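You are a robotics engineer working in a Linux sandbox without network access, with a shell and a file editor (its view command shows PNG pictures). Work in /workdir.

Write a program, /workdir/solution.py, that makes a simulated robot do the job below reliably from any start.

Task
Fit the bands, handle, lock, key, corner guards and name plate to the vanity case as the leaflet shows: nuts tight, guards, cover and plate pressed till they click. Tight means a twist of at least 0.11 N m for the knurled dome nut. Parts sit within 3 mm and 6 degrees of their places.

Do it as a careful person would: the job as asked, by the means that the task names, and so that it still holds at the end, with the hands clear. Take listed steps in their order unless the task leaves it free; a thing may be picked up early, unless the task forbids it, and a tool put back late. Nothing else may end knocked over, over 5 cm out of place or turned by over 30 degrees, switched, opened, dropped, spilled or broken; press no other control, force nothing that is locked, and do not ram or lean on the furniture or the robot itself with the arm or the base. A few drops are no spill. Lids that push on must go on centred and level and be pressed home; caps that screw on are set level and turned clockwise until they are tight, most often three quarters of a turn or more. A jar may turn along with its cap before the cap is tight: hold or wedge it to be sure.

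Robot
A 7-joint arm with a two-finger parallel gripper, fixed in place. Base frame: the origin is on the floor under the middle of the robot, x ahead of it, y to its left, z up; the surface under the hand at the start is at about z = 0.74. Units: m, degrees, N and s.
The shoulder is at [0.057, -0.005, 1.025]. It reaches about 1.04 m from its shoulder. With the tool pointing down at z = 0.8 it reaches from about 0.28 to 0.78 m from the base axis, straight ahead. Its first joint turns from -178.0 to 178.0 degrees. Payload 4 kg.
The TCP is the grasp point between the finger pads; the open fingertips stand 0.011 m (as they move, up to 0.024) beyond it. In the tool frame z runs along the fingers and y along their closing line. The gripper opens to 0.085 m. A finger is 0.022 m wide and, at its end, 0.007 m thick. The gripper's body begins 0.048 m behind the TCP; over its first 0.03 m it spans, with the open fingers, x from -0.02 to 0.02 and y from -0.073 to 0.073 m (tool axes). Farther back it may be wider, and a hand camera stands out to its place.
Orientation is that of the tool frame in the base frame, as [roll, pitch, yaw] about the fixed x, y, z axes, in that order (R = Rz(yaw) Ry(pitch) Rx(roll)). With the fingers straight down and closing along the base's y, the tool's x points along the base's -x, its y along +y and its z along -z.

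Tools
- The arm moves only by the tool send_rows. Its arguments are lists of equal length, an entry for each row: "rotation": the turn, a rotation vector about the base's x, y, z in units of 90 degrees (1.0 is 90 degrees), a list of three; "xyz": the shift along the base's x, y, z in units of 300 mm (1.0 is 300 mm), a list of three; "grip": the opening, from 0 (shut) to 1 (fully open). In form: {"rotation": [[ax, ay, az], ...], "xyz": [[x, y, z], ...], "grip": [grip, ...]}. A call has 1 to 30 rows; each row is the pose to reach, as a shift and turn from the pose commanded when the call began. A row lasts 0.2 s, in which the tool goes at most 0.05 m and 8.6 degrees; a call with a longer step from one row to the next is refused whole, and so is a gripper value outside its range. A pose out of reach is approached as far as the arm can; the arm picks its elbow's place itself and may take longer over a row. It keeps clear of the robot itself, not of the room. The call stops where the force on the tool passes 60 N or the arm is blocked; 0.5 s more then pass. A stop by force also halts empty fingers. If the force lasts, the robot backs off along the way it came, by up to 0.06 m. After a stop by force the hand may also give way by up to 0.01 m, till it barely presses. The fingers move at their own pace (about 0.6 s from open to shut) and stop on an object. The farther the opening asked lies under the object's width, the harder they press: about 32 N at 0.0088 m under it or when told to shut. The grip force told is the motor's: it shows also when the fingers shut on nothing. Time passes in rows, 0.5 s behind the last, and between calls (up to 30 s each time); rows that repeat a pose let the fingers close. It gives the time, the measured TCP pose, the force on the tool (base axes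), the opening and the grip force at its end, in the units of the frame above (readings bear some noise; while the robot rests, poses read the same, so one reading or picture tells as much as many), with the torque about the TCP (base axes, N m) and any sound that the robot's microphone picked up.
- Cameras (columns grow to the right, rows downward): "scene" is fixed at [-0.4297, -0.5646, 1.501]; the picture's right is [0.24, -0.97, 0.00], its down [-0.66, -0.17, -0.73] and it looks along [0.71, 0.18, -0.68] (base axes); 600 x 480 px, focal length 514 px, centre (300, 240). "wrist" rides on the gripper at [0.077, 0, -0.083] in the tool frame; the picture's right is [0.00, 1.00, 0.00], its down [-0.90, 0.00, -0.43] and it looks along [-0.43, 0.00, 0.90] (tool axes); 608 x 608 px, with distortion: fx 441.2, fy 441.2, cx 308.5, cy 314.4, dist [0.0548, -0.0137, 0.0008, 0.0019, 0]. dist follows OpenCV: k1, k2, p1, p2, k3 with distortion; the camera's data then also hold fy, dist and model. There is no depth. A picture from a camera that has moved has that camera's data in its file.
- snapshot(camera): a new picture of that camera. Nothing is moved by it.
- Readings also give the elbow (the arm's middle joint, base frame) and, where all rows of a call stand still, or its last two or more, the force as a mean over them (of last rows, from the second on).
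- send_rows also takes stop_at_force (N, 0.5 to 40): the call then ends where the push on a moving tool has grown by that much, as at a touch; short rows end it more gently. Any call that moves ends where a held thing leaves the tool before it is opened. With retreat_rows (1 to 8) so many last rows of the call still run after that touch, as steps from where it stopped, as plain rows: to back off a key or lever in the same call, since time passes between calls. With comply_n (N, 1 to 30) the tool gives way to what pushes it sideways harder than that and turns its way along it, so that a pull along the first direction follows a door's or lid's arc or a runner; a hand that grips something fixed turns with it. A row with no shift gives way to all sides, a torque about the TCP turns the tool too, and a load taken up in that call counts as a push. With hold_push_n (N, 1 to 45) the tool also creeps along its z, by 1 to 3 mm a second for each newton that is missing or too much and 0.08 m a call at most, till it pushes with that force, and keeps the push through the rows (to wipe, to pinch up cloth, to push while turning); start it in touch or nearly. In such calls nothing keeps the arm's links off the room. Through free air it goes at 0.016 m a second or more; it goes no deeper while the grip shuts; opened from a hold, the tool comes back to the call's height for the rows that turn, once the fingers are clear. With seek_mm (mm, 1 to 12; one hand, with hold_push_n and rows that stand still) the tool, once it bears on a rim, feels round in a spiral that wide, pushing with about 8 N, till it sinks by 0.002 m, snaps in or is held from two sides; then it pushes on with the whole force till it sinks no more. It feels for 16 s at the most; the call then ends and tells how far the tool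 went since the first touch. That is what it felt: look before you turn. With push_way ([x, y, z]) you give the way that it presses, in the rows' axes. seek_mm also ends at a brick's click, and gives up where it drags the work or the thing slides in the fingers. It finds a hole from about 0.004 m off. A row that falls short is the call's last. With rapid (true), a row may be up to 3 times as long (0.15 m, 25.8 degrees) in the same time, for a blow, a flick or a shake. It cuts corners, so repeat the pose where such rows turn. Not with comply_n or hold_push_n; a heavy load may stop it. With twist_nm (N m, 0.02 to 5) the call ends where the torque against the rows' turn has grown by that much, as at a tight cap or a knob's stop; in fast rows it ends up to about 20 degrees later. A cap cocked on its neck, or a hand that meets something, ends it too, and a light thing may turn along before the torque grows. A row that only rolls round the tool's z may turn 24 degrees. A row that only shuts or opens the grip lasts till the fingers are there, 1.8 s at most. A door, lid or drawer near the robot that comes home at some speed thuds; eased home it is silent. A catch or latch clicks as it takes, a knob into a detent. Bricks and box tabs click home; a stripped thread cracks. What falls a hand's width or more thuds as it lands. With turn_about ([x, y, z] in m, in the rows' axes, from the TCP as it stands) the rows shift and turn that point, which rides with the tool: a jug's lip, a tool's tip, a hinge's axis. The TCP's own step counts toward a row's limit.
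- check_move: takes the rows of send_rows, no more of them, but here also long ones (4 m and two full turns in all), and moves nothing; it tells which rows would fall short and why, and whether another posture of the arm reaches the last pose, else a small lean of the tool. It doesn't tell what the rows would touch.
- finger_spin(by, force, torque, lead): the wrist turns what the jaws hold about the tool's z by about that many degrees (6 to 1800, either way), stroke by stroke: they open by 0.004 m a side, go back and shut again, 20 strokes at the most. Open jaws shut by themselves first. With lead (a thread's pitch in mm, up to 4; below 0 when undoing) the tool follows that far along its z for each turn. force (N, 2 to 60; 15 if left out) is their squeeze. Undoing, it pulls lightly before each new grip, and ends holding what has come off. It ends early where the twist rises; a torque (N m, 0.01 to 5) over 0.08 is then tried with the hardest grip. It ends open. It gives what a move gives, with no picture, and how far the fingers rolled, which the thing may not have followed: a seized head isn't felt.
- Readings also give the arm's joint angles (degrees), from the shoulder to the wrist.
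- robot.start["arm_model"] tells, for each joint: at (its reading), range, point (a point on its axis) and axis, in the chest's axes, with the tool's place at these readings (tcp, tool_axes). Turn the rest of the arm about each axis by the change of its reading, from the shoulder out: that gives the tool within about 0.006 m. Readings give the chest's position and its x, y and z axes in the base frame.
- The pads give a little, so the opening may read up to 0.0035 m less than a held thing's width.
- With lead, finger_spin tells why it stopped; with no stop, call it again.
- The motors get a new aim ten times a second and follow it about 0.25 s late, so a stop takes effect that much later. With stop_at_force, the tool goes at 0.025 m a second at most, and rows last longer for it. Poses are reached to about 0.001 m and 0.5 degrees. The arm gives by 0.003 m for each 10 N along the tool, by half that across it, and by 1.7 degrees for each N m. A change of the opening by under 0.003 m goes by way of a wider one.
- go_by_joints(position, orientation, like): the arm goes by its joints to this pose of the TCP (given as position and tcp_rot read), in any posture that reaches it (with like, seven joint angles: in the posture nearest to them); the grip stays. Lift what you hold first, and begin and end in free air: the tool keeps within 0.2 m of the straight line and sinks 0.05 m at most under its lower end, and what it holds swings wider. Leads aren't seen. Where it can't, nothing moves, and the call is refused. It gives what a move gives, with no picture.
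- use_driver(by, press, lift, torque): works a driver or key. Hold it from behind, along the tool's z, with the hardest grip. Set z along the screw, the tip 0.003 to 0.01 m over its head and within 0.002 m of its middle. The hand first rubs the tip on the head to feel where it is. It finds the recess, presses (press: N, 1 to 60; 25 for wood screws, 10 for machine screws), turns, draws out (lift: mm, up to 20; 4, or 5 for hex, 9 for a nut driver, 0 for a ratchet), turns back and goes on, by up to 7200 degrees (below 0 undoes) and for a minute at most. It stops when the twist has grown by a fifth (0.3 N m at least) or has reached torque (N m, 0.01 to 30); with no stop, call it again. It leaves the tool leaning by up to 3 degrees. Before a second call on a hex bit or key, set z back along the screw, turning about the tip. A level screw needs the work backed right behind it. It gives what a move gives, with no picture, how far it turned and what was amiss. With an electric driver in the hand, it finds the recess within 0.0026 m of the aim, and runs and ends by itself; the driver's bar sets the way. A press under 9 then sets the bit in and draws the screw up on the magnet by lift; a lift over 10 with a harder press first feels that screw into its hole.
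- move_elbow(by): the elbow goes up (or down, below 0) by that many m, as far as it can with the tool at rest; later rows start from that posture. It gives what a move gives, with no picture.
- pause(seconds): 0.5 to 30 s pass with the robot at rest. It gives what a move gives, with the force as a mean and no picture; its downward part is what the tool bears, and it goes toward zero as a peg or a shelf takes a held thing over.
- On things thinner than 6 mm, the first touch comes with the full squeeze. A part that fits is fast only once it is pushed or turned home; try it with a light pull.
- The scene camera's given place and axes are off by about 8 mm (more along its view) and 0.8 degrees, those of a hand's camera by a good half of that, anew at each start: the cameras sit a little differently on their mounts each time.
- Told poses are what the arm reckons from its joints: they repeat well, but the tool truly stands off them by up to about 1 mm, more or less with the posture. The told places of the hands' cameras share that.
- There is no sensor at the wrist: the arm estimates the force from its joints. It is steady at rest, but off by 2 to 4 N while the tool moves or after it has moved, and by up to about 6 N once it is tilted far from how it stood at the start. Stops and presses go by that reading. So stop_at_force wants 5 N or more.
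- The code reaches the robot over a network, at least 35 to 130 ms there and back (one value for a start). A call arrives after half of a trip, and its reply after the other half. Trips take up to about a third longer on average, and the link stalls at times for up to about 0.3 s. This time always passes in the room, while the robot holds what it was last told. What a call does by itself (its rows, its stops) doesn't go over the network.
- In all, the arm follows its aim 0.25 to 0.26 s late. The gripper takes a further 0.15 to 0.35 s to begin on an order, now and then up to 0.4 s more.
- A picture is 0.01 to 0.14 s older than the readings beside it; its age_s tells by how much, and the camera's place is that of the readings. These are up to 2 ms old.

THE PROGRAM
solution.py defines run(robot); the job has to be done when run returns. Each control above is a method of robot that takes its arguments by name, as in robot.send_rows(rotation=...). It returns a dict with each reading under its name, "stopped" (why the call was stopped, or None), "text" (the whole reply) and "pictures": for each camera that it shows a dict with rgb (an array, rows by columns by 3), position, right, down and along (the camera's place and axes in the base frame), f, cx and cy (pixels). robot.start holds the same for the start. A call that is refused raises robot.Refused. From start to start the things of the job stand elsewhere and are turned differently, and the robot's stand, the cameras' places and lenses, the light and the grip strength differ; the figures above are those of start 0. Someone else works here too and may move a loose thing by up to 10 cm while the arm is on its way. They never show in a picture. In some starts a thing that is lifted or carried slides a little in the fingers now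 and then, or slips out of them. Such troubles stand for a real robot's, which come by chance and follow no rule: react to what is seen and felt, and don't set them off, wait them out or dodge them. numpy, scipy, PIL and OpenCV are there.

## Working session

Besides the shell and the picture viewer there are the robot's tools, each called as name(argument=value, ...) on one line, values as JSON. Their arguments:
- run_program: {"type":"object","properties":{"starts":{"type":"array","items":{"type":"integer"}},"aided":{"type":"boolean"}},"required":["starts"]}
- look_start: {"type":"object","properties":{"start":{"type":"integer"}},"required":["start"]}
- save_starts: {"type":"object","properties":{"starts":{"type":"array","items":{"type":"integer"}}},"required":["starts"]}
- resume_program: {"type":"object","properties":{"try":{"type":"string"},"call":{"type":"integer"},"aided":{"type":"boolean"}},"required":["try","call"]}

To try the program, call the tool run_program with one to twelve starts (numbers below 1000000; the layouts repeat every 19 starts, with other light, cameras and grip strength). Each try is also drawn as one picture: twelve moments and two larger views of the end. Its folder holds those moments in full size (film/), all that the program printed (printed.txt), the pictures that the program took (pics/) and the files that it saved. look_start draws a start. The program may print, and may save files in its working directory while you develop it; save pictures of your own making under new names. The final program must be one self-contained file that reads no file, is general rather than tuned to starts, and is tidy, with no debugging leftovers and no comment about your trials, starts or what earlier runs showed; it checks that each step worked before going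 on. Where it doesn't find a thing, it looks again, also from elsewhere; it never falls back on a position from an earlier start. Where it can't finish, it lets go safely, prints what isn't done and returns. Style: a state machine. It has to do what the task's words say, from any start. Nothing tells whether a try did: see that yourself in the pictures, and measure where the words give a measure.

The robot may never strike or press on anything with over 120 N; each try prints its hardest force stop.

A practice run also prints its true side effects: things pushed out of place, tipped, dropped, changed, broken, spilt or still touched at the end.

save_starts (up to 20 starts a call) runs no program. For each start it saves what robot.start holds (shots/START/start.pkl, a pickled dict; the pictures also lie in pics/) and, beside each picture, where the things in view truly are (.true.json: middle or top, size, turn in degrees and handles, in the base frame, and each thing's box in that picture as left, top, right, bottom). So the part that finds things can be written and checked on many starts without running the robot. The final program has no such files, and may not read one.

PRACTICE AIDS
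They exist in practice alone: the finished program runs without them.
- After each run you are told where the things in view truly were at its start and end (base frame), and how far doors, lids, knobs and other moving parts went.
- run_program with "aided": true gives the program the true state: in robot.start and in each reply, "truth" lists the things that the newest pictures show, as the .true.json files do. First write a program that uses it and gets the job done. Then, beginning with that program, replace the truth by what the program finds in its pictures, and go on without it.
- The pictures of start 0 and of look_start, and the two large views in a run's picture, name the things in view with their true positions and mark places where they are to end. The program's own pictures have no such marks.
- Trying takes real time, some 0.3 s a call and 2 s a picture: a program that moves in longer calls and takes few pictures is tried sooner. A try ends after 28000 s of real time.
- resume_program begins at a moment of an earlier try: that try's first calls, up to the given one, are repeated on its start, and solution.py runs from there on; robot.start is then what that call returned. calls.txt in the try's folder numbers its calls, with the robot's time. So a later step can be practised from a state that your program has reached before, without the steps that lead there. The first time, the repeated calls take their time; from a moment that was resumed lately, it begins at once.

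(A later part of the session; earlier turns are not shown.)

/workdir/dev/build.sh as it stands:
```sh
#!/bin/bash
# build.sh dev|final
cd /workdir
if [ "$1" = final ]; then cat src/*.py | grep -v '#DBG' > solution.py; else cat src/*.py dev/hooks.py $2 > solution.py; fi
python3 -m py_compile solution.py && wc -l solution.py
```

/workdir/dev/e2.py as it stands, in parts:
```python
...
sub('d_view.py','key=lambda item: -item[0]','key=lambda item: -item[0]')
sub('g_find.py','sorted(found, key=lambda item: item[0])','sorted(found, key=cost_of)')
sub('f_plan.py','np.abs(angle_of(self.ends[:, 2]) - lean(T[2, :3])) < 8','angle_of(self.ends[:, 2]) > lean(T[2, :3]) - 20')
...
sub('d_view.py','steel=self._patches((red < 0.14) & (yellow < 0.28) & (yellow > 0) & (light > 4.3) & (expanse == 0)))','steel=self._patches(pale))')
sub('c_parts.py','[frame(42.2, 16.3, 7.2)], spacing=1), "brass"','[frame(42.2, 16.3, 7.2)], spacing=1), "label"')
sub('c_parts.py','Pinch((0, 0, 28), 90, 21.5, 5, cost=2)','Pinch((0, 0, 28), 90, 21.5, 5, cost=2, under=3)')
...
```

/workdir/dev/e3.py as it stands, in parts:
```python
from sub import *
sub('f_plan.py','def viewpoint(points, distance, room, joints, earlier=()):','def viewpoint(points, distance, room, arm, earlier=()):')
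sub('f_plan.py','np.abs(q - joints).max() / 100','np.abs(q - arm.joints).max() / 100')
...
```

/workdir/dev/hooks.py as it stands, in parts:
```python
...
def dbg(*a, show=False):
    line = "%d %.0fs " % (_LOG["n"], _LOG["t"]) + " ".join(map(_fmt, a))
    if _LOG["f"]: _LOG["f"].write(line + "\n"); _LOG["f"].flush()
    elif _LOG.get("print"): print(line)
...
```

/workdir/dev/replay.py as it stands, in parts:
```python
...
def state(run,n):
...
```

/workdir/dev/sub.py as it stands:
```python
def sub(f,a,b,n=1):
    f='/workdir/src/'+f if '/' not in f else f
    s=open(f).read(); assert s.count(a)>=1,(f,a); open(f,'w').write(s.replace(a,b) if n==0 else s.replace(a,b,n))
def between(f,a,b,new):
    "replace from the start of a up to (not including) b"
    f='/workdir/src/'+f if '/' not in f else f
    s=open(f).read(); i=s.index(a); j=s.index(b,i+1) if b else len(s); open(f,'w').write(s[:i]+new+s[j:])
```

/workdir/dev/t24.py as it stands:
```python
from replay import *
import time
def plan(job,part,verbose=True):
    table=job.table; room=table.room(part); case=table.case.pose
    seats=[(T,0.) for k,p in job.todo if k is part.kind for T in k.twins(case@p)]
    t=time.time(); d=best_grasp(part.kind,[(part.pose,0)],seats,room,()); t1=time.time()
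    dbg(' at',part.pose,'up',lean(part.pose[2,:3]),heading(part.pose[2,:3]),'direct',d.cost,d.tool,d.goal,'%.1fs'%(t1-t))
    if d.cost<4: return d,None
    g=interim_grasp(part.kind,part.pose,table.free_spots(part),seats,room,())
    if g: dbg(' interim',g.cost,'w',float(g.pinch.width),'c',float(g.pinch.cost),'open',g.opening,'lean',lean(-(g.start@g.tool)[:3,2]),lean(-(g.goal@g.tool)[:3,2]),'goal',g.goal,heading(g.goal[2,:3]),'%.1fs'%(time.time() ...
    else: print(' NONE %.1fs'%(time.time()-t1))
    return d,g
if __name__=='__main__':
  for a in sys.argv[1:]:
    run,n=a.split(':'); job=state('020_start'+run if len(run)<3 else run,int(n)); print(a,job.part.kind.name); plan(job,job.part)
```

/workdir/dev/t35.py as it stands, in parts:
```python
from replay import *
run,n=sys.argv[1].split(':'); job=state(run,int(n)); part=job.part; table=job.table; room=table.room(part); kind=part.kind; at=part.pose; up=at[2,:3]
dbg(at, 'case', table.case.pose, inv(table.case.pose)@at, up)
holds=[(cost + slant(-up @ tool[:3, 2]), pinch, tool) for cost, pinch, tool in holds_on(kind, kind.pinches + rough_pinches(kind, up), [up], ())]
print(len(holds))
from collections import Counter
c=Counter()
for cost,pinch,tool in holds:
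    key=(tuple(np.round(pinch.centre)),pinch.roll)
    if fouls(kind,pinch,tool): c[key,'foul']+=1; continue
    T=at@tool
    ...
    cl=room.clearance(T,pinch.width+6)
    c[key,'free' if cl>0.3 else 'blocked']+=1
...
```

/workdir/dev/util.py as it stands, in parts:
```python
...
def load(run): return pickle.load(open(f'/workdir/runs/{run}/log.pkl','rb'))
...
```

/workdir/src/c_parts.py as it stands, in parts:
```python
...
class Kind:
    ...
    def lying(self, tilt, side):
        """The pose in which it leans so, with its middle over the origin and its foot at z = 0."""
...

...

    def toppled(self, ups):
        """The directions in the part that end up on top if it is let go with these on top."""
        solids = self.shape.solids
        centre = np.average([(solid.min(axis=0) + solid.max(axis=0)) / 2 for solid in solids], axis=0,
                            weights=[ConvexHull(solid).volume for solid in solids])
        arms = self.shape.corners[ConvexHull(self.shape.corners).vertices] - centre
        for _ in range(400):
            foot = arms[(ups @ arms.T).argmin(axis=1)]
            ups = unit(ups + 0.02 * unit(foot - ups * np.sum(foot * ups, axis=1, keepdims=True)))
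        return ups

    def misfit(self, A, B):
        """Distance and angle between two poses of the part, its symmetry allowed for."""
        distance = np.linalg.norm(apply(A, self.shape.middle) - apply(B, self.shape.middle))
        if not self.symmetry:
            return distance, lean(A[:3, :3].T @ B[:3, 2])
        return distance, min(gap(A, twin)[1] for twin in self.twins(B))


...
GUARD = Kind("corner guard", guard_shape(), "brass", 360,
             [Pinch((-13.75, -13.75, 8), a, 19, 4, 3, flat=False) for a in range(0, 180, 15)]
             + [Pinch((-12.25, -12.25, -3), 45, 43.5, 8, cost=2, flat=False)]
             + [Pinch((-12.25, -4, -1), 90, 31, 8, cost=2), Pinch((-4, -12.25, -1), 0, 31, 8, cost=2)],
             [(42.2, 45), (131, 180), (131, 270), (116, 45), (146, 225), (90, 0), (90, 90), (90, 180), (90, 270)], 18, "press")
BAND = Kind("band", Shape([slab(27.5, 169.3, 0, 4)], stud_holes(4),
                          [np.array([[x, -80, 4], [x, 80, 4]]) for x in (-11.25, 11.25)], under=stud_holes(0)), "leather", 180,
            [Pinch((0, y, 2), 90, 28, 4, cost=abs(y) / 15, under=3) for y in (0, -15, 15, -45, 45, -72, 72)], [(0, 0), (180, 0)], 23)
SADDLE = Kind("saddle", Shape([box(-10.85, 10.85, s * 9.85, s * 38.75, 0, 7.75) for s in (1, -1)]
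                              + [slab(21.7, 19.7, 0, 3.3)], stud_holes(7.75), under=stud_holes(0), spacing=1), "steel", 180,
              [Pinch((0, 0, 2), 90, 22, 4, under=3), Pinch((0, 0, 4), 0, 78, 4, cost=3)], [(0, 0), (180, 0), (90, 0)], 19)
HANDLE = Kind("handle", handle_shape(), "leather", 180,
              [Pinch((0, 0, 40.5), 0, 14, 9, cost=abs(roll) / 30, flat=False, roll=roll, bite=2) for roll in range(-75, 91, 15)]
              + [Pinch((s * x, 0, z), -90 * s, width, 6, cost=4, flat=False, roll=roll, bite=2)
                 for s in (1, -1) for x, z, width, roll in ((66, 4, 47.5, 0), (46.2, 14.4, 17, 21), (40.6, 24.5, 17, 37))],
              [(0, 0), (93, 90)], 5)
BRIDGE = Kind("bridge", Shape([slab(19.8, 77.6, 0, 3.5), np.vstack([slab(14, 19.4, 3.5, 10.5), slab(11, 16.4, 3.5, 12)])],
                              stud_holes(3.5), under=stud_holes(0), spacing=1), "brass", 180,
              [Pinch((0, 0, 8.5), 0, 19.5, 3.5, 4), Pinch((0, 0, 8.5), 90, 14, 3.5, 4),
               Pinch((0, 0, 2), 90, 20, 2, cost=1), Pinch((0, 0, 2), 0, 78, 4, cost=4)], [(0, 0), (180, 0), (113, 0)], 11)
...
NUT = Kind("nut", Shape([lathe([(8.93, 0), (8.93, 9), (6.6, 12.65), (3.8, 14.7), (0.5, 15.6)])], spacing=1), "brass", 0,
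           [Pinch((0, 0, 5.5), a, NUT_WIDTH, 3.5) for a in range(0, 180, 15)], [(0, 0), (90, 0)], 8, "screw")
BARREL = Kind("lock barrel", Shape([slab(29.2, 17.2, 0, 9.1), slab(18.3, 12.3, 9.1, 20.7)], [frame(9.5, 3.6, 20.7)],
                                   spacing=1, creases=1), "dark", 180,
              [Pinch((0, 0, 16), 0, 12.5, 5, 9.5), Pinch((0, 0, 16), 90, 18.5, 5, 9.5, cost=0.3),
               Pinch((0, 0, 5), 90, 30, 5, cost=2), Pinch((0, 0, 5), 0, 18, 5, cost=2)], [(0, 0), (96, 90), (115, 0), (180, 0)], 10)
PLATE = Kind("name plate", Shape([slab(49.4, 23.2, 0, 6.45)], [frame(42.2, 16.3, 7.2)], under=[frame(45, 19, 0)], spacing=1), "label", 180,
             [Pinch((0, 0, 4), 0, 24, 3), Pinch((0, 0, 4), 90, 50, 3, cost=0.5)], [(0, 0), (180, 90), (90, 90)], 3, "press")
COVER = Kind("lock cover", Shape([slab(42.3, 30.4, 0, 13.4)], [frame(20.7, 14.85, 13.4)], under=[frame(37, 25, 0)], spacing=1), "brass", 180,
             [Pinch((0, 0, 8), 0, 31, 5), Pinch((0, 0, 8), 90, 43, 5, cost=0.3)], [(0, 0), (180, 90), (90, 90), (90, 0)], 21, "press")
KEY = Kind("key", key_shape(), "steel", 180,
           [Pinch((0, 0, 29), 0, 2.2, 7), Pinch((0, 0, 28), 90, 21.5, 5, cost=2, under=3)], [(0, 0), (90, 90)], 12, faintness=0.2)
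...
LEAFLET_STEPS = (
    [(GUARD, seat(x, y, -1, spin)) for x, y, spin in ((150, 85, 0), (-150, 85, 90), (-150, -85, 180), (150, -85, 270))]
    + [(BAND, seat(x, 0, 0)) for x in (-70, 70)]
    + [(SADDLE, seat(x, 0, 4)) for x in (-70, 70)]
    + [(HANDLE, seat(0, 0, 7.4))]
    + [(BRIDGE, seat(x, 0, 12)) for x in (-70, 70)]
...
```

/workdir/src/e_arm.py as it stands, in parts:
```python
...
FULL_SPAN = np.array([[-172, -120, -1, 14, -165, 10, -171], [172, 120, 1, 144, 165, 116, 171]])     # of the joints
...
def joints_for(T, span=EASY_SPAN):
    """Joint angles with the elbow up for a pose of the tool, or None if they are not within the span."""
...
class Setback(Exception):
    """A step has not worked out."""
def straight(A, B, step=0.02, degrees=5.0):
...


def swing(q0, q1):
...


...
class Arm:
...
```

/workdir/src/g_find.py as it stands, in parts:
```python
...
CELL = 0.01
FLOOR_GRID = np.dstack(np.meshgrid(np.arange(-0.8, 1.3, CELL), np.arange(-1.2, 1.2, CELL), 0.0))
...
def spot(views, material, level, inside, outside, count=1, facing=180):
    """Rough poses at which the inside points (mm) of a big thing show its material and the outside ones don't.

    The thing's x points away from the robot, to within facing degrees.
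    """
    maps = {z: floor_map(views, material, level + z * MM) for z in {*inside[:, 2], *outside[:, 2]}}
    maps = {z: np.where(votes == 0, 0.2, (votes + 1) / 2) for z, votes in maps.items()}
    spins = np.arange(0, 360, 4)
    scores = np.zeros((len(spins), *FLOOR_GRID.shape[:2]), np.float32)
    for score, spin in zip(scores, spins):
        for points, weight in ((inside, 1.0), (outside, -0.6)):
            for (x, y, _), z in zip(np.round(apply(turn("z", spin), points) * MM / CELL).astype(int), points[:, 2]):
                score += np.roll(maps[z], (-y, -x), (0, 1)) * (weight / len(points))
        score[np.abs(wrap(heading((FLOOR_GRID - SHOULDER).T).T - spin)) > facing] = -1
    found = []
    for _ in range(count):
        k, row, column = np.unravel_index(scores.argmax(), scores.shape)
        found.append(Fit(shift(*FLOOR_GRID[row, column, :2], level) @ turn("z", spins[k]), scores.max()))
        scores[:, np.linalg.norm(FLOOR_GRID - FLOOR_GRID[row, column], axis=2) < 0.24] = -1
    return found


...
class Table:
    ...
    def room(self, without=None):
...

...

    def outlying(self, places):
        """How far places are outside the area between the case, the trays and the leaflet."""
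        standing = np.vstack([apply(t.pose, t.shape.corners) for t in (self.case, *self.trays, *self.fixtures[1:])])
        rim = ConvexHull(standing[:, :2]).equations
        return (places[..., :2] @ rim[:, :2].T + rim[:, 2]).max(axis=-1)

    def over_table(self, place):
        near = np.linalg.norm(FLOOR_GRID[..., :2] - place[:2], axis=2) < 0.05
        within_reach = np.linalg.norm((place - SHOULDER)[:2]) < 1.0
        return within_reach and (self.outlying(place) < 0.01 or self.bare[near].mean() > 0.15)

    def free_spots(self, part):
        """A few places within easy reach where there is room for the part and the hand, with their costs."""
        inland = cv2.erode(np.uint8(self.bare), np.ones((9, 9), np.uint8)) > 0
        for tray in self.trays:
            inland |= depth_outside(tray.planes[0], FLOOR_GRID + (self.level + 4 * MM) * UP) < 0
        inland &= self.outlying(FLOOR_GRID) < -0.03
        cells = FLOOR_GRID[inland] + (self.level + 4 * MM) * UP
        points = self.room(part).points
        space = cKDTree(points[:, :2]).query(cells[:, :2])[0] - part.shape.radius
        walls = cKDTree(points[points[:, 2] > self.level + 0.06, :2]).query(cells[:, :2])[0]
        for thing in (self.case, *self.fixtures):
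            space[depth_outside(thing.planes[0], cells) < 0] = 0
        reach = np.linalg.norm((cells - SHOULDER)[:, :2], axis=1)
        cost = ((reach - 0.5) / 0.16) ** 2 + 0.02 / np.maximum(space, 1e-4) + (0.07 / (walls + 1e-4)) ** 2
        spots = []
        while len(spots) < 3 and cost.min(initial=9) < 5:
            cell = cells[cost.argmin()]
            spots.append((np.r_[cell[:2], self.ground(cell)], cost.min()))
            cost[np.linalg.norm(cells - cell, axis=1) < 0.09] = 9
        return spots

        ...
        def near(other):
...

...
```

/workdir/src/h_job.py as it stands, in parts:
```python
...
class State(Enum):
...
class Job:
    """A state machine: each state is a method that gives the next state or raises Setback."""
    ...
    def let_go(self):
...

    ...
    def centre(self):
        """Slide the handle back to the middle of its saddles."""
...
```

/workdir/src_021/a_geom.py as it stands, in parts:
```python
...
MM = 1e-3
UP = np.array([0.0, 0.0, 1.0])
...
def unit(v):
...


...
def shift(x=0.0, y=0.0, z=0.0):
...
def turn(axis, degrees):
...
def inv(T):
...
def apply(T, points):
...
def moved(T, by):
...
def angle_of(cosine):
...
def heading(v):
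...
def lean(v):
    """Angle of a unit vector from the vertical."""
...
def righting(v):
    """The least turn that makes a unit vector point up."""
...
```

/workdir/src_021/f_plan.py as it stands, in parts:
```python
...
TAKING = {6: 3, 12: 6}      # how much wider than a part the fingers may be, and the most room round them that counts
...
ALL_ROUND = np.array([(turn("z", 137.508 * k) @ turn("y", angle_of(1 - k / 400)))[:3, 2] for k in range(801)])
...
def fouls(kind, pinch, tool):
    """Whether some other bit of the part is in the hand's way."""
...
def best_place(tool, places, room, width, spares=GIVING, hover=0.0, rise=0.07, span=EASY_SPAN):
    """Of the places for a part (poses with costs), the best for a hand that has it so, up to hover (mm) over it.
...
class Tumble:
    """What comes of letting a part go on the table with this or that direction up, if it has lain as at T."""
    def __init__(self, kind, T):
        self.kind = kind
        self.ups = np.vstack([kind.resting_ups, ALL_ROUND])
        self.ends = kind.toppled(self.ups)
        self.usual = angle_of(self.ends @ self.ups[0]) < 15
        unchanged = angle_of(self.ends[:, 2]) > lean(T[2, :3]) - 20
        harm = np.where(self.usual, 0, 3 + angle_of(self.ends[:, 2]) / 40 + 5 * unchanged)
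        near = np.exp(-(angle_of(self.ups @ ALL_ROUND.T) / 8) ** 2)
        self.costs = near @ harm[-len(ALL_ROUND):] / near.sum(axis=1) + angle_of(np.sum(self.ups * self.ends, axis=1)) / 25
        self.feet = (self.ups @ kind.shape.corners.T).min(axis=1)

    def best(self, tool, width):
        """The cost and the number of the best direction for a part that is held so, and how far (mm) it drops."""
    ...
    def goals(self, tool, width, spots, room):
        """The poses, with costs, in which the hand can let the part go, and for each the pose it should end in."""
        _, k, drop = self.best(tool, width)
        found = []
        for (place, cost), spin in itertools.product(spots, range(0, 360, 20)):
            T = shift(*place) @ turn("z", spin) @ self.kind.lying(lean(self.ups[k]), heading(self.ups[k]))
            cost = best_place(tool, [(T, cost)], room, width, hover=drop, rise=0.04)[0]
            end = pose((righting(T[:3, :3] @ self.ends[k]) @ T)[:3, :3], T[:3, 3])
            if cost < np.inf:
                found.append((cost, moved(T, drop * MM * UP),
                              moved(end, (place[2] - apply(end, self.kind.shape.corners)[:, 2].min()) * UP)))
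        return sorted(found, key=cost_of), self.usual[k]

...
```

```bash
cd /workdir && cat >> dev/t35.py <<'E'
tumble=Tumble(kind,at); spots=table.free_spots(part); print('spots',spots)
rows=[]
for cost,pinch,tool in holds:
    if fouls(kind,pinch,tool): continue
    taking,_,op=best_place(tool,[(at,0)],room,pinch.width,TAKING,rise=.03)
    if taking<np.inf:
        tc,k,drop=tumble.best(tool,pinch.width); rows.append((cost+taking+tc,cost,taking,tc,lean(tumble.ups[k]),drop,pinch.centre[0],pinch.roll,lean(-(at@tool)[:3,2]),tool,pinch))
for r in sorted(rows,key=lambda r:r[0])[:14]: print(np.array(r[:-2]).round(1), len(tumble.goals(r[-2],r[-1].width,spots,room)[0]))
E
./py dev/t35.py 021_start10:287 | tail -16
```

```text
(((np.int64(66), np.int64(0), np.int64(4)), 0), 'reach') 84
spots []
[ 8.9  3.8  0.   5.1 38.   0.   0.  75.  31.8] 0
[ 8.9  4.1  0.   4.8 38.   0.   0.  75.  37.8] 0
[ 8.9  3.5  0.   5.4 38.   0.   0.  75.  25.8] 0
[ 9.   3.3  0.   5.8 38.   0.   0.  75.  19.9] 0
[ 9.1  4.7  0.   4.4 19.1  0.2  0.  90.  23.1] 0
[ 9.1  4.   0.   5.1 38.   0.   0.  75.  31.8] 0
[ 9.1  4.3  0.   4.8 38.   0.   0.  75.  37.8] 0
[ 9.1  3.7  0.   5.4 38.   0.   0.  75.  25.8] 0
[ 9.2  6.3  0.7  2.2  9.9  0.  40.6 37.  44.5] 0
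[ 9.2  3.1  0.   6.1 38.   0.   0.  75.  14. ] 0
[ 9.3  3.5  0.   5.8 38.   0.   0.  75.  19.9] 0
[ 9.3  6.   0.9  2.5 15.2  0.  40.6 37.  38.7] 0
[ 9.3  4.3  0.   5.1 38.   0.   0.  75.  31.8] 0
[ 9.4  7.   1.3  1.1  9.9  0.  46.2 21.  64.4] 0
```

```bash
cd /workdir && cat > dev/t36.py <<'E'
from replay import *
ims=[]
for a in sys.argv[1:]:
    run,n=a.split(':'); job=state(run,int(n)); t=job.table
    im=np.zeros((*t.bare.shape,3),np.uint8); im[t.bare]=(60,120,60); im[(t.outlying(FLOOR_GRID)<-0.03)]+=50
    k=3; im=cv2.resize(im,None,fx=k,fy=k,interpolation=cv2.INTER_NEAREST)
    px=lambda p:((p[...,:2]-FLOOR_GRID[0,0,:2])/CELL*k).astype(int)
    for u,v in px(t.room().points): im[v,u]=(255,255,255)
    for p,c in t.free_spots(job.part): cv2.circle(im,tuple(map(int,px(p))),5,(255,0,0),-1)
    ims.append(im[60:-60,100:])
Image.fromarray(np.hstack(ims)).save('pics/a.png')
E
./py dev/t36.py 021_start10:287 021_start12:150 021_start18:100
```

```text
(no output)
```

View /workdir/pics/a.png

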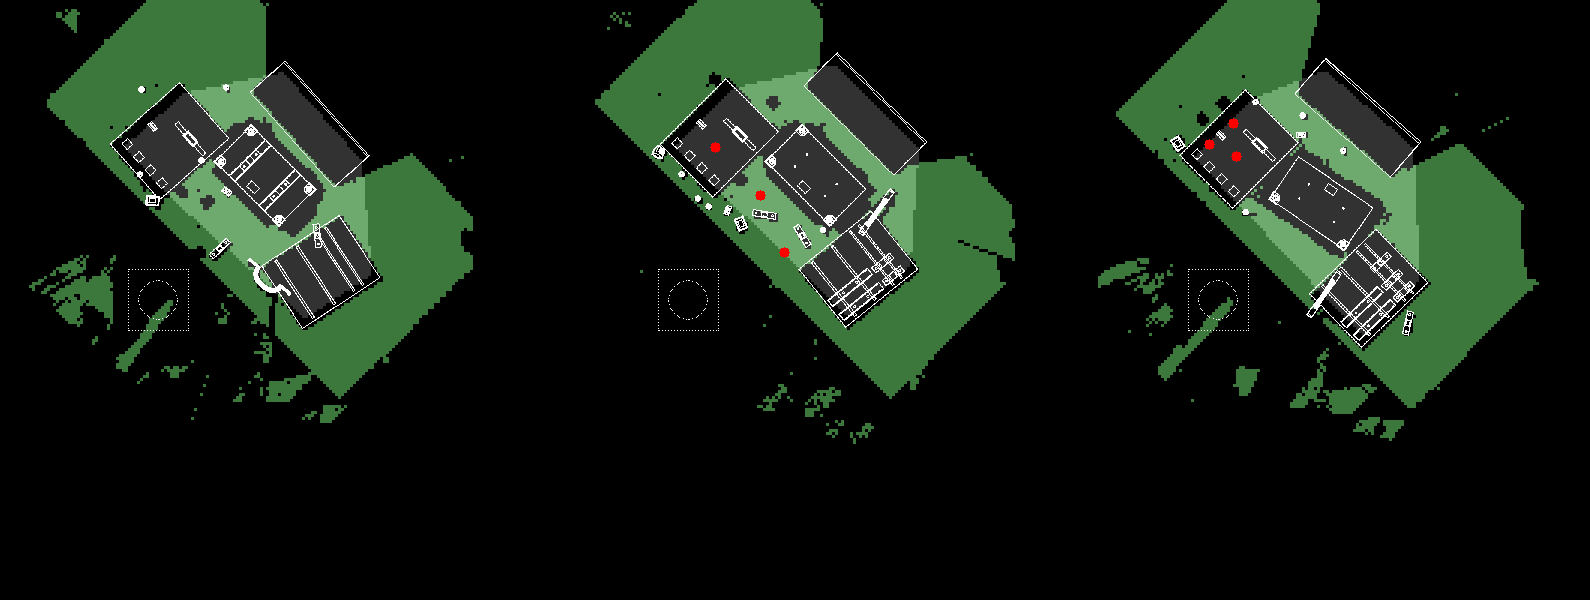

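```bash
cd /workdir && cat > /tmp/e.py <<'E'
from sub import *
between('g_find.py','    def outlying(self, places):','    def over_table','''    def outlying(self, places, wings=0.0):
        """How far places are outside the area between the case, the trays and the leaflet, drawn out by wings."""
        standing = np.vstack([apply(t.pose, t.shape.corners) for t in (self.case, *self.trays, *self.fixtures[1:])])
        along = wings * unit(self.trays[0].middle - self.trays[-1].middle) if self.trays else 0
        rim = ConvexHull(np.vstack([standing + along, standing - along])[:, :2]).equations
        return (places[..., :2] @ rim[:, :2].T + rim[:, 2]).max(axis=-1)

''')
sub('g_find.py','inland &= self.outlying(FLOOR_GRID) < -0.03','inland &= self.outlying(FLOOR_GRID, 0.2) < -0.03')
sub('g_find.py','query(cells[:, :2])[0] - part.shape.radius\n','query(cells[:, :2])[0] - min(part.shape.radius, 0.045)\n')
sub('g_find.py','while len(spots) < 3 and','while len(spots) < 4 and')
between('f_plan.py','        found = []\n        for (place, cost), spin in','        return sorted(found, key=cost_of), self.usual[k]','''        found, shape, others = [], self.kind.shape, cKDTree(room.points[:, :2])
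        for (place, cost), spin in itertools.product(spots, range(0, 360, 20)):
            T = shift(*place) @ turn("z", spin) @ self.kind.lying(lean(self.ups[k]), heading(self.ups[k]))
            foot = shift(*min(apply(T, shape.corners), key=itemgetter(2)))
            end = foot @ righting(T[:3, :3] @ self.ends[k]) @ inv(foot) @ T
            fall = (apply(end, shape.middle) - place) * (1, 1, 0)
            T, end = moved(T, -fall), moved(end, (place[2] - apply(end, shape.corners)[:, 2].min()) * UP - fall)
            space = others.query(apply(end, shape.point[::5])[:, :2])[0].min()
            cost += 0.015 / (space + 1e-4) + best_place(tool, [(T, 0)], room, width, hover=drop, rise=0.04)[0]
            if cost < np.inf and space > 0.008:
                found.append((cost, moved(T, drop * MM * UP), end))
''')
E
./py /tmp/e.py; ./py dev/t35.py 021_start10:287 | tail -15; ./py dev/t24.py 021_start10:287; grep -n "SET_ASIDE" runs/021_start*/log.txt | head -30
```

```text
spots [(array([0.65 , 0.14 , 0.741]), np.float64(0.8528201419479471)), (array([ 0.09, -0.5 ,  0.75]), np.float64(0.9405389108968012)), (array([-0.15 , -0.59 ,  0.741]), np.float64(1.1366736372565154)), (array([0.72 , 0.08 , 0.741]), np.float64(1.5867570355622505))]
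[ 8.9  3.8  0.   5.1 38.   0.   0.  75.  31.8] 15
[ 8.9  4.1  0.   4.8 38.   0.   0.  75.  37.8] 16
[ 8.9  3.5  0.   5.4 38.   0.   0.  75.  25.8] 12
[ 9.   3.3  0.   5.8 38.   0.   0.  75.  19.9] 14
[ 9.1  4.7  0.   4.4 19.1  0.2  0.  90.  23.1] 10
[ 9.1  4.   0.   5.1 38.   0.   0.  75.  31.8] 15
[ 9.1  4.3  0.   4.8 38.   0.   0.  75.  37.8] 16
[ 9.1  3.7  0.   5.4 38.   0.   0.  75.  25.8] 12
[ 9.2  6.3  0.7  2.2  9.9  0.  40.6 37.  44.5] 10
[ 9.2  3.1  0.   6.1 38.   0.   0.  75.  14. ] 11
[ 9.3  3.5  0.   5.8 38.   0.   0.  75.  19.9] 14
[ 9.3  6.   0.9  2.5 15.2  0.  40.6 37.  38.7] 13
[ 9.3  4.3  0.   5.1 38.   0.   0.  75.  31.8] 15
[ 9.4  7.   1.3  1.1  9.9  0.  46.2 21.  64.4] 23
021_start10:287 handle
0 0s  at [433.6 -79.2 757.0 y-139.5 t102.4] up 102.376 94.373 direct inf None None 0.2s
0 0s onward 1.036 [0.0 0.0 55.7 y-180.0 t180.0] [650.2 139.9 741.6 y151.8 t0.6]
0 0s  interim 8.858 w 14.000 c 2.500 open 26 lean 31.818 73.241 goal [635.7 152.2 795.9 y154.9 t38.0] 168.180 2.3s
runs/021_start10/log.txt:111:72 150s == SET_ASIDE corner guard
runs/021_start10/log.txt:233:151 281s == SET_ASIDE corner guard
runs/021_start10/log.txt:237:154 288s SETBACK SET_ASIDE corner guard the part has slipped out of the fingers
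runs/021_start12/log.txt:174:110 210s == SET_ASIDE corner guard
runs/021_start13/log.txt:199:126 235s == SET_ASIDE corner guard
runs/021_start13/log.txt:229:148 275s == SET_ASIDE corner guard
runs/021_start13/log.txt:699:451 836s == SET_ASIDE nut
runs/021_start13/log.txt:820:548 1090s == SET_ASIDE nut
runs/021_start13/log.txt:985:671 1376s == SET_ASIDE nut
runs/021_start14/log.txt:185:116 249s == SET_ASIDE corner guard
runs/021_start14/log.txt:213:136 288s == SET_ASIDE corner guard
runs/021_start14/log.txt:631:388 695s == SET_ASIDE bridge
runs/021_start14/log.txt:742:460 815s == SET_ASIDE nut
runs/021_start15/log.txt:187:117 218s == SET_ASIDE corner guard
runs/021_start15/log.txt:533:331 541s == SET_ASIDE bridge
runs/021_start5/log.txt:113:74 157s == SET_ASIDE corner guard
runs/021_start5/log.txt:641:413 779s == SET_ASIDE nut
runs/021_start5/log.txt:1059:720 1519s == SET_ASIDE lock cover
runs/021_start5/log.txt:1153:775 1609s == SET_ASIDE key
runs/021_start5/log.txt:1159:780 1623s SETBACK SET_ASIDE key there is nothing to set the part down on
runs/021_start5/log.txt:1164:782 1627s == SET_ASIDE key
runs/021_start5/log.txt:1170:787 1640s SETBACK SET_ASIDE key there is nothing to set the part down on
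runs/021_start5/log.txt:1175:789 1643s == SET_ASIDE key
runs/021_start5/log.txt:1181:794 1656s SETBACK SET_ASIDE key there is nothing to set the part down on
runs/021_start5/log.txt:1186:796 1659s == SET_ASIDE key
runs/021_start5/log.txt:1192:801 1672s SETBACK SET_ASIDE key there is nothing to set the part down on
runs/021_start5/log.txt:1197:803 1675s == SET_ASIDE key
runs/021_start5/log.txt:1203:808 1688s SETBACK SET_ASIDE key there is nothing to set the part down on
runs/021_start5/log.txt:1208:810 1691s == SET_ASIDE key
runs/021_start5/log.txt:1214:815 1704s SETBACK SET_ASIDE key there is nothing to set the part down on
```

```bash
cd /workdir && grep -h -B3 -A6 "slipped out" runs/021_start1[02]/log.txt | cut -c1-200 | head -60; cat dev/sum.sh
```

```text
152 282s    . send_rows 4  w44.5 F [-0.1  0.1 -1.4] Mz -0.030 z910.2 q -76,51,-1,54,-19,81,111 
153 286s    . go_by_joints 0  w43.5 F [-0.8 -0.9 -3.6] Mz 0.370 z1040.7 q -137,61,-1,39,-60,103,109 
154 288s    . send_rows 11  w34.0 F [ 1.  -0.5 -3. ] Mz 0.190 z821.2 q -133,75,0,49,-59,89,129 in row 10: the held thing left the tool; the commanded pose is
154 288s SETBACK SET_ASIDE corner guard the part has slipped out of the fingers
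154 288s == RECOVER corner guard
155 289s    . pause 0 {'seconds': 0.5} w34.4 F [-0.8 -0.4 -2.4] Mz 0.290 z821.7 q -133,75,0,49,-59,88,129 
156 290s    . send_rows 1  w56.4 F [-0.7 -0.4 -2.2] Mz 0.260 z821.7 q -133,75,0,49,-59,88,129 
157 292s    . send_rows 4  w56.4 F [-1.1 -0.4 -2.2] Mz 0.180 z838.2 q -136,75,0,45,-58,93,127 
157 292s == CHOOSE corner guard
157 292s mem (253 1432) 20:29:40 80.668
--
206 364s == ALIGN band
207 366s    . send_rows 4  w28.1 F [-0.5 -0.3 -3.3] Mz 0.000 z909.3 q 2,42,3,68,-2,68,-37 
208 368s    . go_by_joints 0  w15.9 F [-3.8 -4.4 -2.9] Mz 0.080 z911.1 q -36,44,1,64,-1,71,-5  thing left the tool; the commanded pose is now the measured o
208 368s SETBACK ALIGN band the part has slipped out of the fingers
208 368s == RECOVER band
209 369s    . pause 0 {'seconds': 0.5} w18.0 F [-0.1 -2.4 -0.9] Mz 0.060 z911.2 q -35,44,1,64,-1,71,-6 
209 369s == CHOOSE band
209 369s mem (254 1427) 20:30:21 69.544
209 369s == SEARCH band
210 371s    . send_rows 6  w18.0 F [-1.1 -2.4 -0.1] Mz 0.200 z1052.9 q -36,20,0,82,0,60,0 
#!/bin/bash
# sum.sh RUN [pattern]
for d in /workdir/runs/$1_start*; do echo "--- $(basename $d) $(tail -1 $d/log.txt)"; grep -E "${2:-SETBACK|SLID|SOUGHT|PUSHED|PRESSED|Trace|Error|thud|crack|REFUSED}" $d/log.txt | sed -e 's/   \. .*heard=/heard=/' | cut -c1-${3:-130}; done
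```

```bash
cd /workdir && cat > dev/x_chaos.py <<'E'
# practice only: drops parts on purpose to exercise the recovery
PATIENCE = 6
_CH = {"at": None, "left": {}, "rng": None}
_MODES = {
 "A": ([0, 1, 15, 16, 17, 18], {GUARD: 3, BARREL: 2, PLATE: 2, COVER: 2, KEY: 2}),
 "B": ([4, 5, 6, 7, 8, 9, 10, 11], {BAND: 2, SADDLE: 2, HANDLE: 1, BRIDGE: 2, NUT: 2}),
}
_ORDER = "AB"
_init0, _pick0, _follow0, _jump0, _insert0, _finish0, _plan0 = Job.__init__, Job.pick, Arm.follow, Arm.jump, Job.insert, Job.finish, Job.plan
def _init1(self, robot):
    seed = int(abs(np.sum(robot.start["pictures"]["scene"]["position"]) + robot.start["pictures"]["wrist"]["f"]) * 1e4)
    _CH["rng"] = np.random.default_rng(seed); mode = _ORDER[_CH["rng"].integers(len(_ORDER))]
    idx, _CH["left"] = _MODES[mode]; _CH["left"] = dict(_CH["left"]); print("mode", mode)
    steps = [LEAFLET_STEPS[i] for i in idx]
    LEAFLET_STEPS[:] = steps + [s for i, s in enumerate(LEAFLET_STEPS) if i not in idx]
    _init0(self, robot); self.todo = steps
def _pick1(self):
    _CH["at"] = None
    nxt = _pick0(self); kind = self.part.kind
    n = sum(k is kind for k, _ in self.todo)
    if nxt is State.ALIGN and _CH["left"].get(kind, 0) >= n:
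        _CH["left"][kind] -= 1; _CH["at"] = self.arm.reading["time"] + _CH["rng"].uniform(0, 6.5)
    return nxt
def _drop(arm, rows, k):
    _CH["at"] = None
    rows = (rows[:k + 4] + [rows[:k + 4][-1]] * 4)[:k + 4]
    wide = min(arm.opening + 14, 85)
    try: _follow0(arm, rows, [arm.asked] * k + [wide] * 4)
    except Setback: pass
    dbg("DROP", _CH["job"].part.kind.name, arm.pose); _CH["job"].setbacks = 0; _CH["job"].part.set_aside = 0
    arm.load, load = None, arm.load; _follow0(arm, [arm.aim], [wide], tied=True); arm.load = load
    raise Setback("chaos")
def _follow1(arm, path, openings=None, tied=False, **options):
    if _CH["at"] is not None and arm.load is not None and path and not options and not openings:
        k = int((_CH["at"] - arm.reading["time"]) / 0.2)
        if k < len(path) + 2: _drop(arm, path, int(np.clip(k, 0, len(path) - 1)))
    return _follow0(arm, path, openings, tied, **options)
def _jump1(arm, T):
    if _CH["at"] is not None and arm.load is not None:
        q = joints_for(T, FULL_SPAN); share = (_CH["at"] - arm.reading["time"]) / (1 + np.abs(q - arm.joints).max() / 35)
        if share < 1:
            path = swing(arm.joints, q); path = [T for A, B in zip([arm.aim] + path[1:], path[1:]) for T in straight(A, B, 0.045, 8)[1:]]
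            _drop(arm, path, int(max(share, 0) * len(path)))
    _jump0(arm, T)
def _insert1(self):
    if _CH["at"] is not None: _drop(self.arm, [self.arm.aim], 0)
    dbg("READY", self.part.kind.name)
    return _insert0(self)
def _screw1(self):
    self.let_go(); self.todo = []
    return State.FINISH
def _finish1(self):
    _CH["at"] = None
    _finish0(self)
    if not self.todo: return State.END
    kind = self.todo[0][0]; dbg("GAVE UP", kind.name)
    self.todo = [] if kind in (BAND, SADDLE, BRIDGE, BARREL) and False else [s for s in self.todo if s[0] is not kind]
    self.setbacks = 0; self.last_seen = None
    return State.CHOOSE if self.todo else State.END
def _plan1(self):
    _CH["job"] = self
    return _plan0(self)
Job.__init__, Job.pick, Arm.follow, Arm.jump, Job.insert, Job.finish, Job.screw, Job.plan = _init1, _pick1, _follow1, _jump1, _insert1, _finish1, _screw1, _plan1
Job.review = lambda self: State.FINISH
E
./py dev/t24.py 021_start10:71 021_start13:125 021_start13:450 021_start14:387 2>&1 | cut -c1-200; grep -n "== PLAN" runs/021_start13/log.txt | head -20
```

```text
021_start10:71 corner guard
0 0s  at [198.9 -171.2 762.1 y-116.1 t42.2] up 42.199 44.999 direct 5.685 [-13.8 -3.5 28.0 y90.0 t132.0] [250.1 -461.4 824.7 y135.1 t0.0] 3.8s
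0 0s onward 2.045 [-13.8 -13.7 28.1 y-135.0 t180.0] [80.5 -507.7 771.6 y166.3 t42.2]
0 0s  interim 1.454 w 19.000 c 0.000 open 31 lean 23.801 23.800 goal [80.7 -508.0 771.6 y166.5 t42.2] 45.000 2.1s
021_start13:125 corner guard
0 0s  at [312.2 -433.3 744.6 y36.4 t131.0] up 130.999 179.998 direct inf None None 0.1s
0 0s onward 3.026 [-13.8 -13.7 28.1 y60.0 t180.0] [-88.4 -628.9 761.7 y172.8 t42.2]
0 0s  interim 8.793 w 31.000 c 2.000 open 43 lean 40.999 64.939 goal [-103.6 -637.0 757.8 y174.1 t25.2] -174.696 6.5s
021_start13:450 nut
0 0s  at [320.63 -796.95 741.17 | 0.0 -0.0 -0.8] up 0.000 40.065 direct inf None None 2.5s
0 0s  interim 1.126 w 18.000 c 0.000 open 30.000 lean 30.000 30.000 goal [150.0 -520.0 748.8 y-60.0 t0.0] 0.000 1.2s
021_start14:387 bridge
0 0s  at [859.5 -36.9 740.3 y72.5 t0.0] up 0.001 -5.103 direct inf None None 1.5s
0 0s onward 0.804 [0.0 0.0 29.0 y-180.0 t180.0] [-50.0 -570.0 739.8 y40.0 t0.0]
0 0s  interim 0.890 w 14.000 c 0.000 open 26 lean 24.000 24.000 goal [-50.0 -570.0 739.8 y40.0 t0.0] 0.000 0.4s
55:38 94s == PLAN corner guard
106:70 139s == PLAN corner guard
146:94 178s == PLAN corner guard
185:117 213s == PLAN corner guard
214:139 254s == PLAN corner guard
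244:161 297s == PLAN corner guard
268:175 317s == PLAN corner guard
309:200 360s == PLAN band
349:224 398s == PLAN band
387:246 428s == PLAN saddle
426:268 457s == PLAN saddle
464:290 485s == PLAN handle
511:317 531s == PLAN bridge
553:343 566s == PLAN bridge
597:371 610s == PLAN nut
685:442 818s == PLAN nut
714:464 857s == PLAN nut
806:539 1072s == PLAN nut
835:561 1109s == PLAN nut
927:636 1323s == PLAN nut
```

```bash
cd /workdir && cat > /tmp/e.py <<'E'
from sub import *
between('c_parts.py','    def toppled(self, ups):','    def misfit','''    def toppled(self, ups):
        """The directions in the part that end up on top if it is let go with these on top, and how far it falls."""
        solids = self.shape.solids
        centre = np.average([(solid.min(axis=0) + solid.max(axis=0)) / 2 for solid in solids], axis=0,
                            weights=[ConvexHull(solid).volume for solid in solids])
        arms = self.shape.corners[ConvexHull(self.shape.corners).vertices] - centre
        ends = ups
        for _ in range(400):
            foot = arms[(ends @ arms.T).argmin(axis=1)]
            ends = unit(ends + 0.02 * unit(foot - ends * np.sum(foot * ends, axis=1, keepdims=True)))
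        return ends, (ends @ arms.T).min(axis=1) - (ups @ arms.T).min(axis=1)

''')
sub('f_plan.py','self.ends = kind.toppled(self.ups)','self.ends, falls = kind.toppled(self.ups)')
sub('f_plan.py','''        self.costs = near @ harm[-len(ALL_ROUND):] / near.sum(axis=1) + angle_of(np.sum(self.ups * self.ends, axis=1)) / 25
''','''        self.costs = near @ harm[-len(ALL_ROUND):] / near.sum(axis=1)
        self.costs += angle_of(np.sum(self.ups * self.ends, axis=1)) / 25 + falls / 0.025
''')
E
./py /tmp/e.py; ./py dev/t24.py 021_start10:287; dev/build.sh dev dev/x_chaos.py; cp -r src src_022
```

```text
021_start10:287 handle
0 0s  at [433.6 -79.2 757.0 y-139.5 t102.4] up 102.376 94.373 direct inf None None 0.3s
0 0s onward 1.045 [0.0 0.0 55.7 y-180.0 t180.0] [650.1 140.0 741.2 y154.9 t0.3]
0 0s  interim 9.380 w 17.000 c 4.000 open 29 lean 44.467 52.190 goal [650.2 140.5 746.2 y155.2 t9.9] 105.048 3.1s
2375 solution.py
```

```bash
cd /workdir && python3 - <<'E'
import pickle,numpy as np
want={10:'B',17:'B',18:'A',1:'A',3:'A',9:'A',5:'A',13:'A',12:'B',0:'B',2:'B',4:'B'}
m={}
for n,w in want.items():
    s=pickle.load(open(f'shots/{n}/start.pkl','rb')); m[int(abs(np.sum(s["pictures"]["scene"]["position"]) + s["pictures"]["wrist"]["f"]) * 1e4)]=w
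t=open('dev/x_chaos.py').read().replace('mode = _ORDER[_CH["rng"].integers(len(_ORDER))]','mode = %r.get(seed, _ORDER[_CH["rng"].integers(len(_ORDER))])'%m)
t=t.replace('"A": ([0, 1, 15, 16, 17, 18], {GUARD: 3,','"A": ([0, 1, 2, 3, 15, 16, 17, 18], {GUARD: 3,')
open('dev/x_chaos.py','w').write(t); print(m)
E
dev/build.sh dev dev/x_chaos.py; free -m
```

```text
{4417465: 'B', 4436645: 'B', 4417278: 'A', 4422645: 'A', 4418156: 'A', 4436698: 'A', 4418889: 'A', 4420108: 'A', 4416038: 'B', 4417067: 'B', 4437690: 'B', 4419001: 'B'}
2375 solution.py
               total        used        free      shared  buff/cache   available
Mem:            3984         365        3410          13         443        3619
Swap:              0           0           0
```

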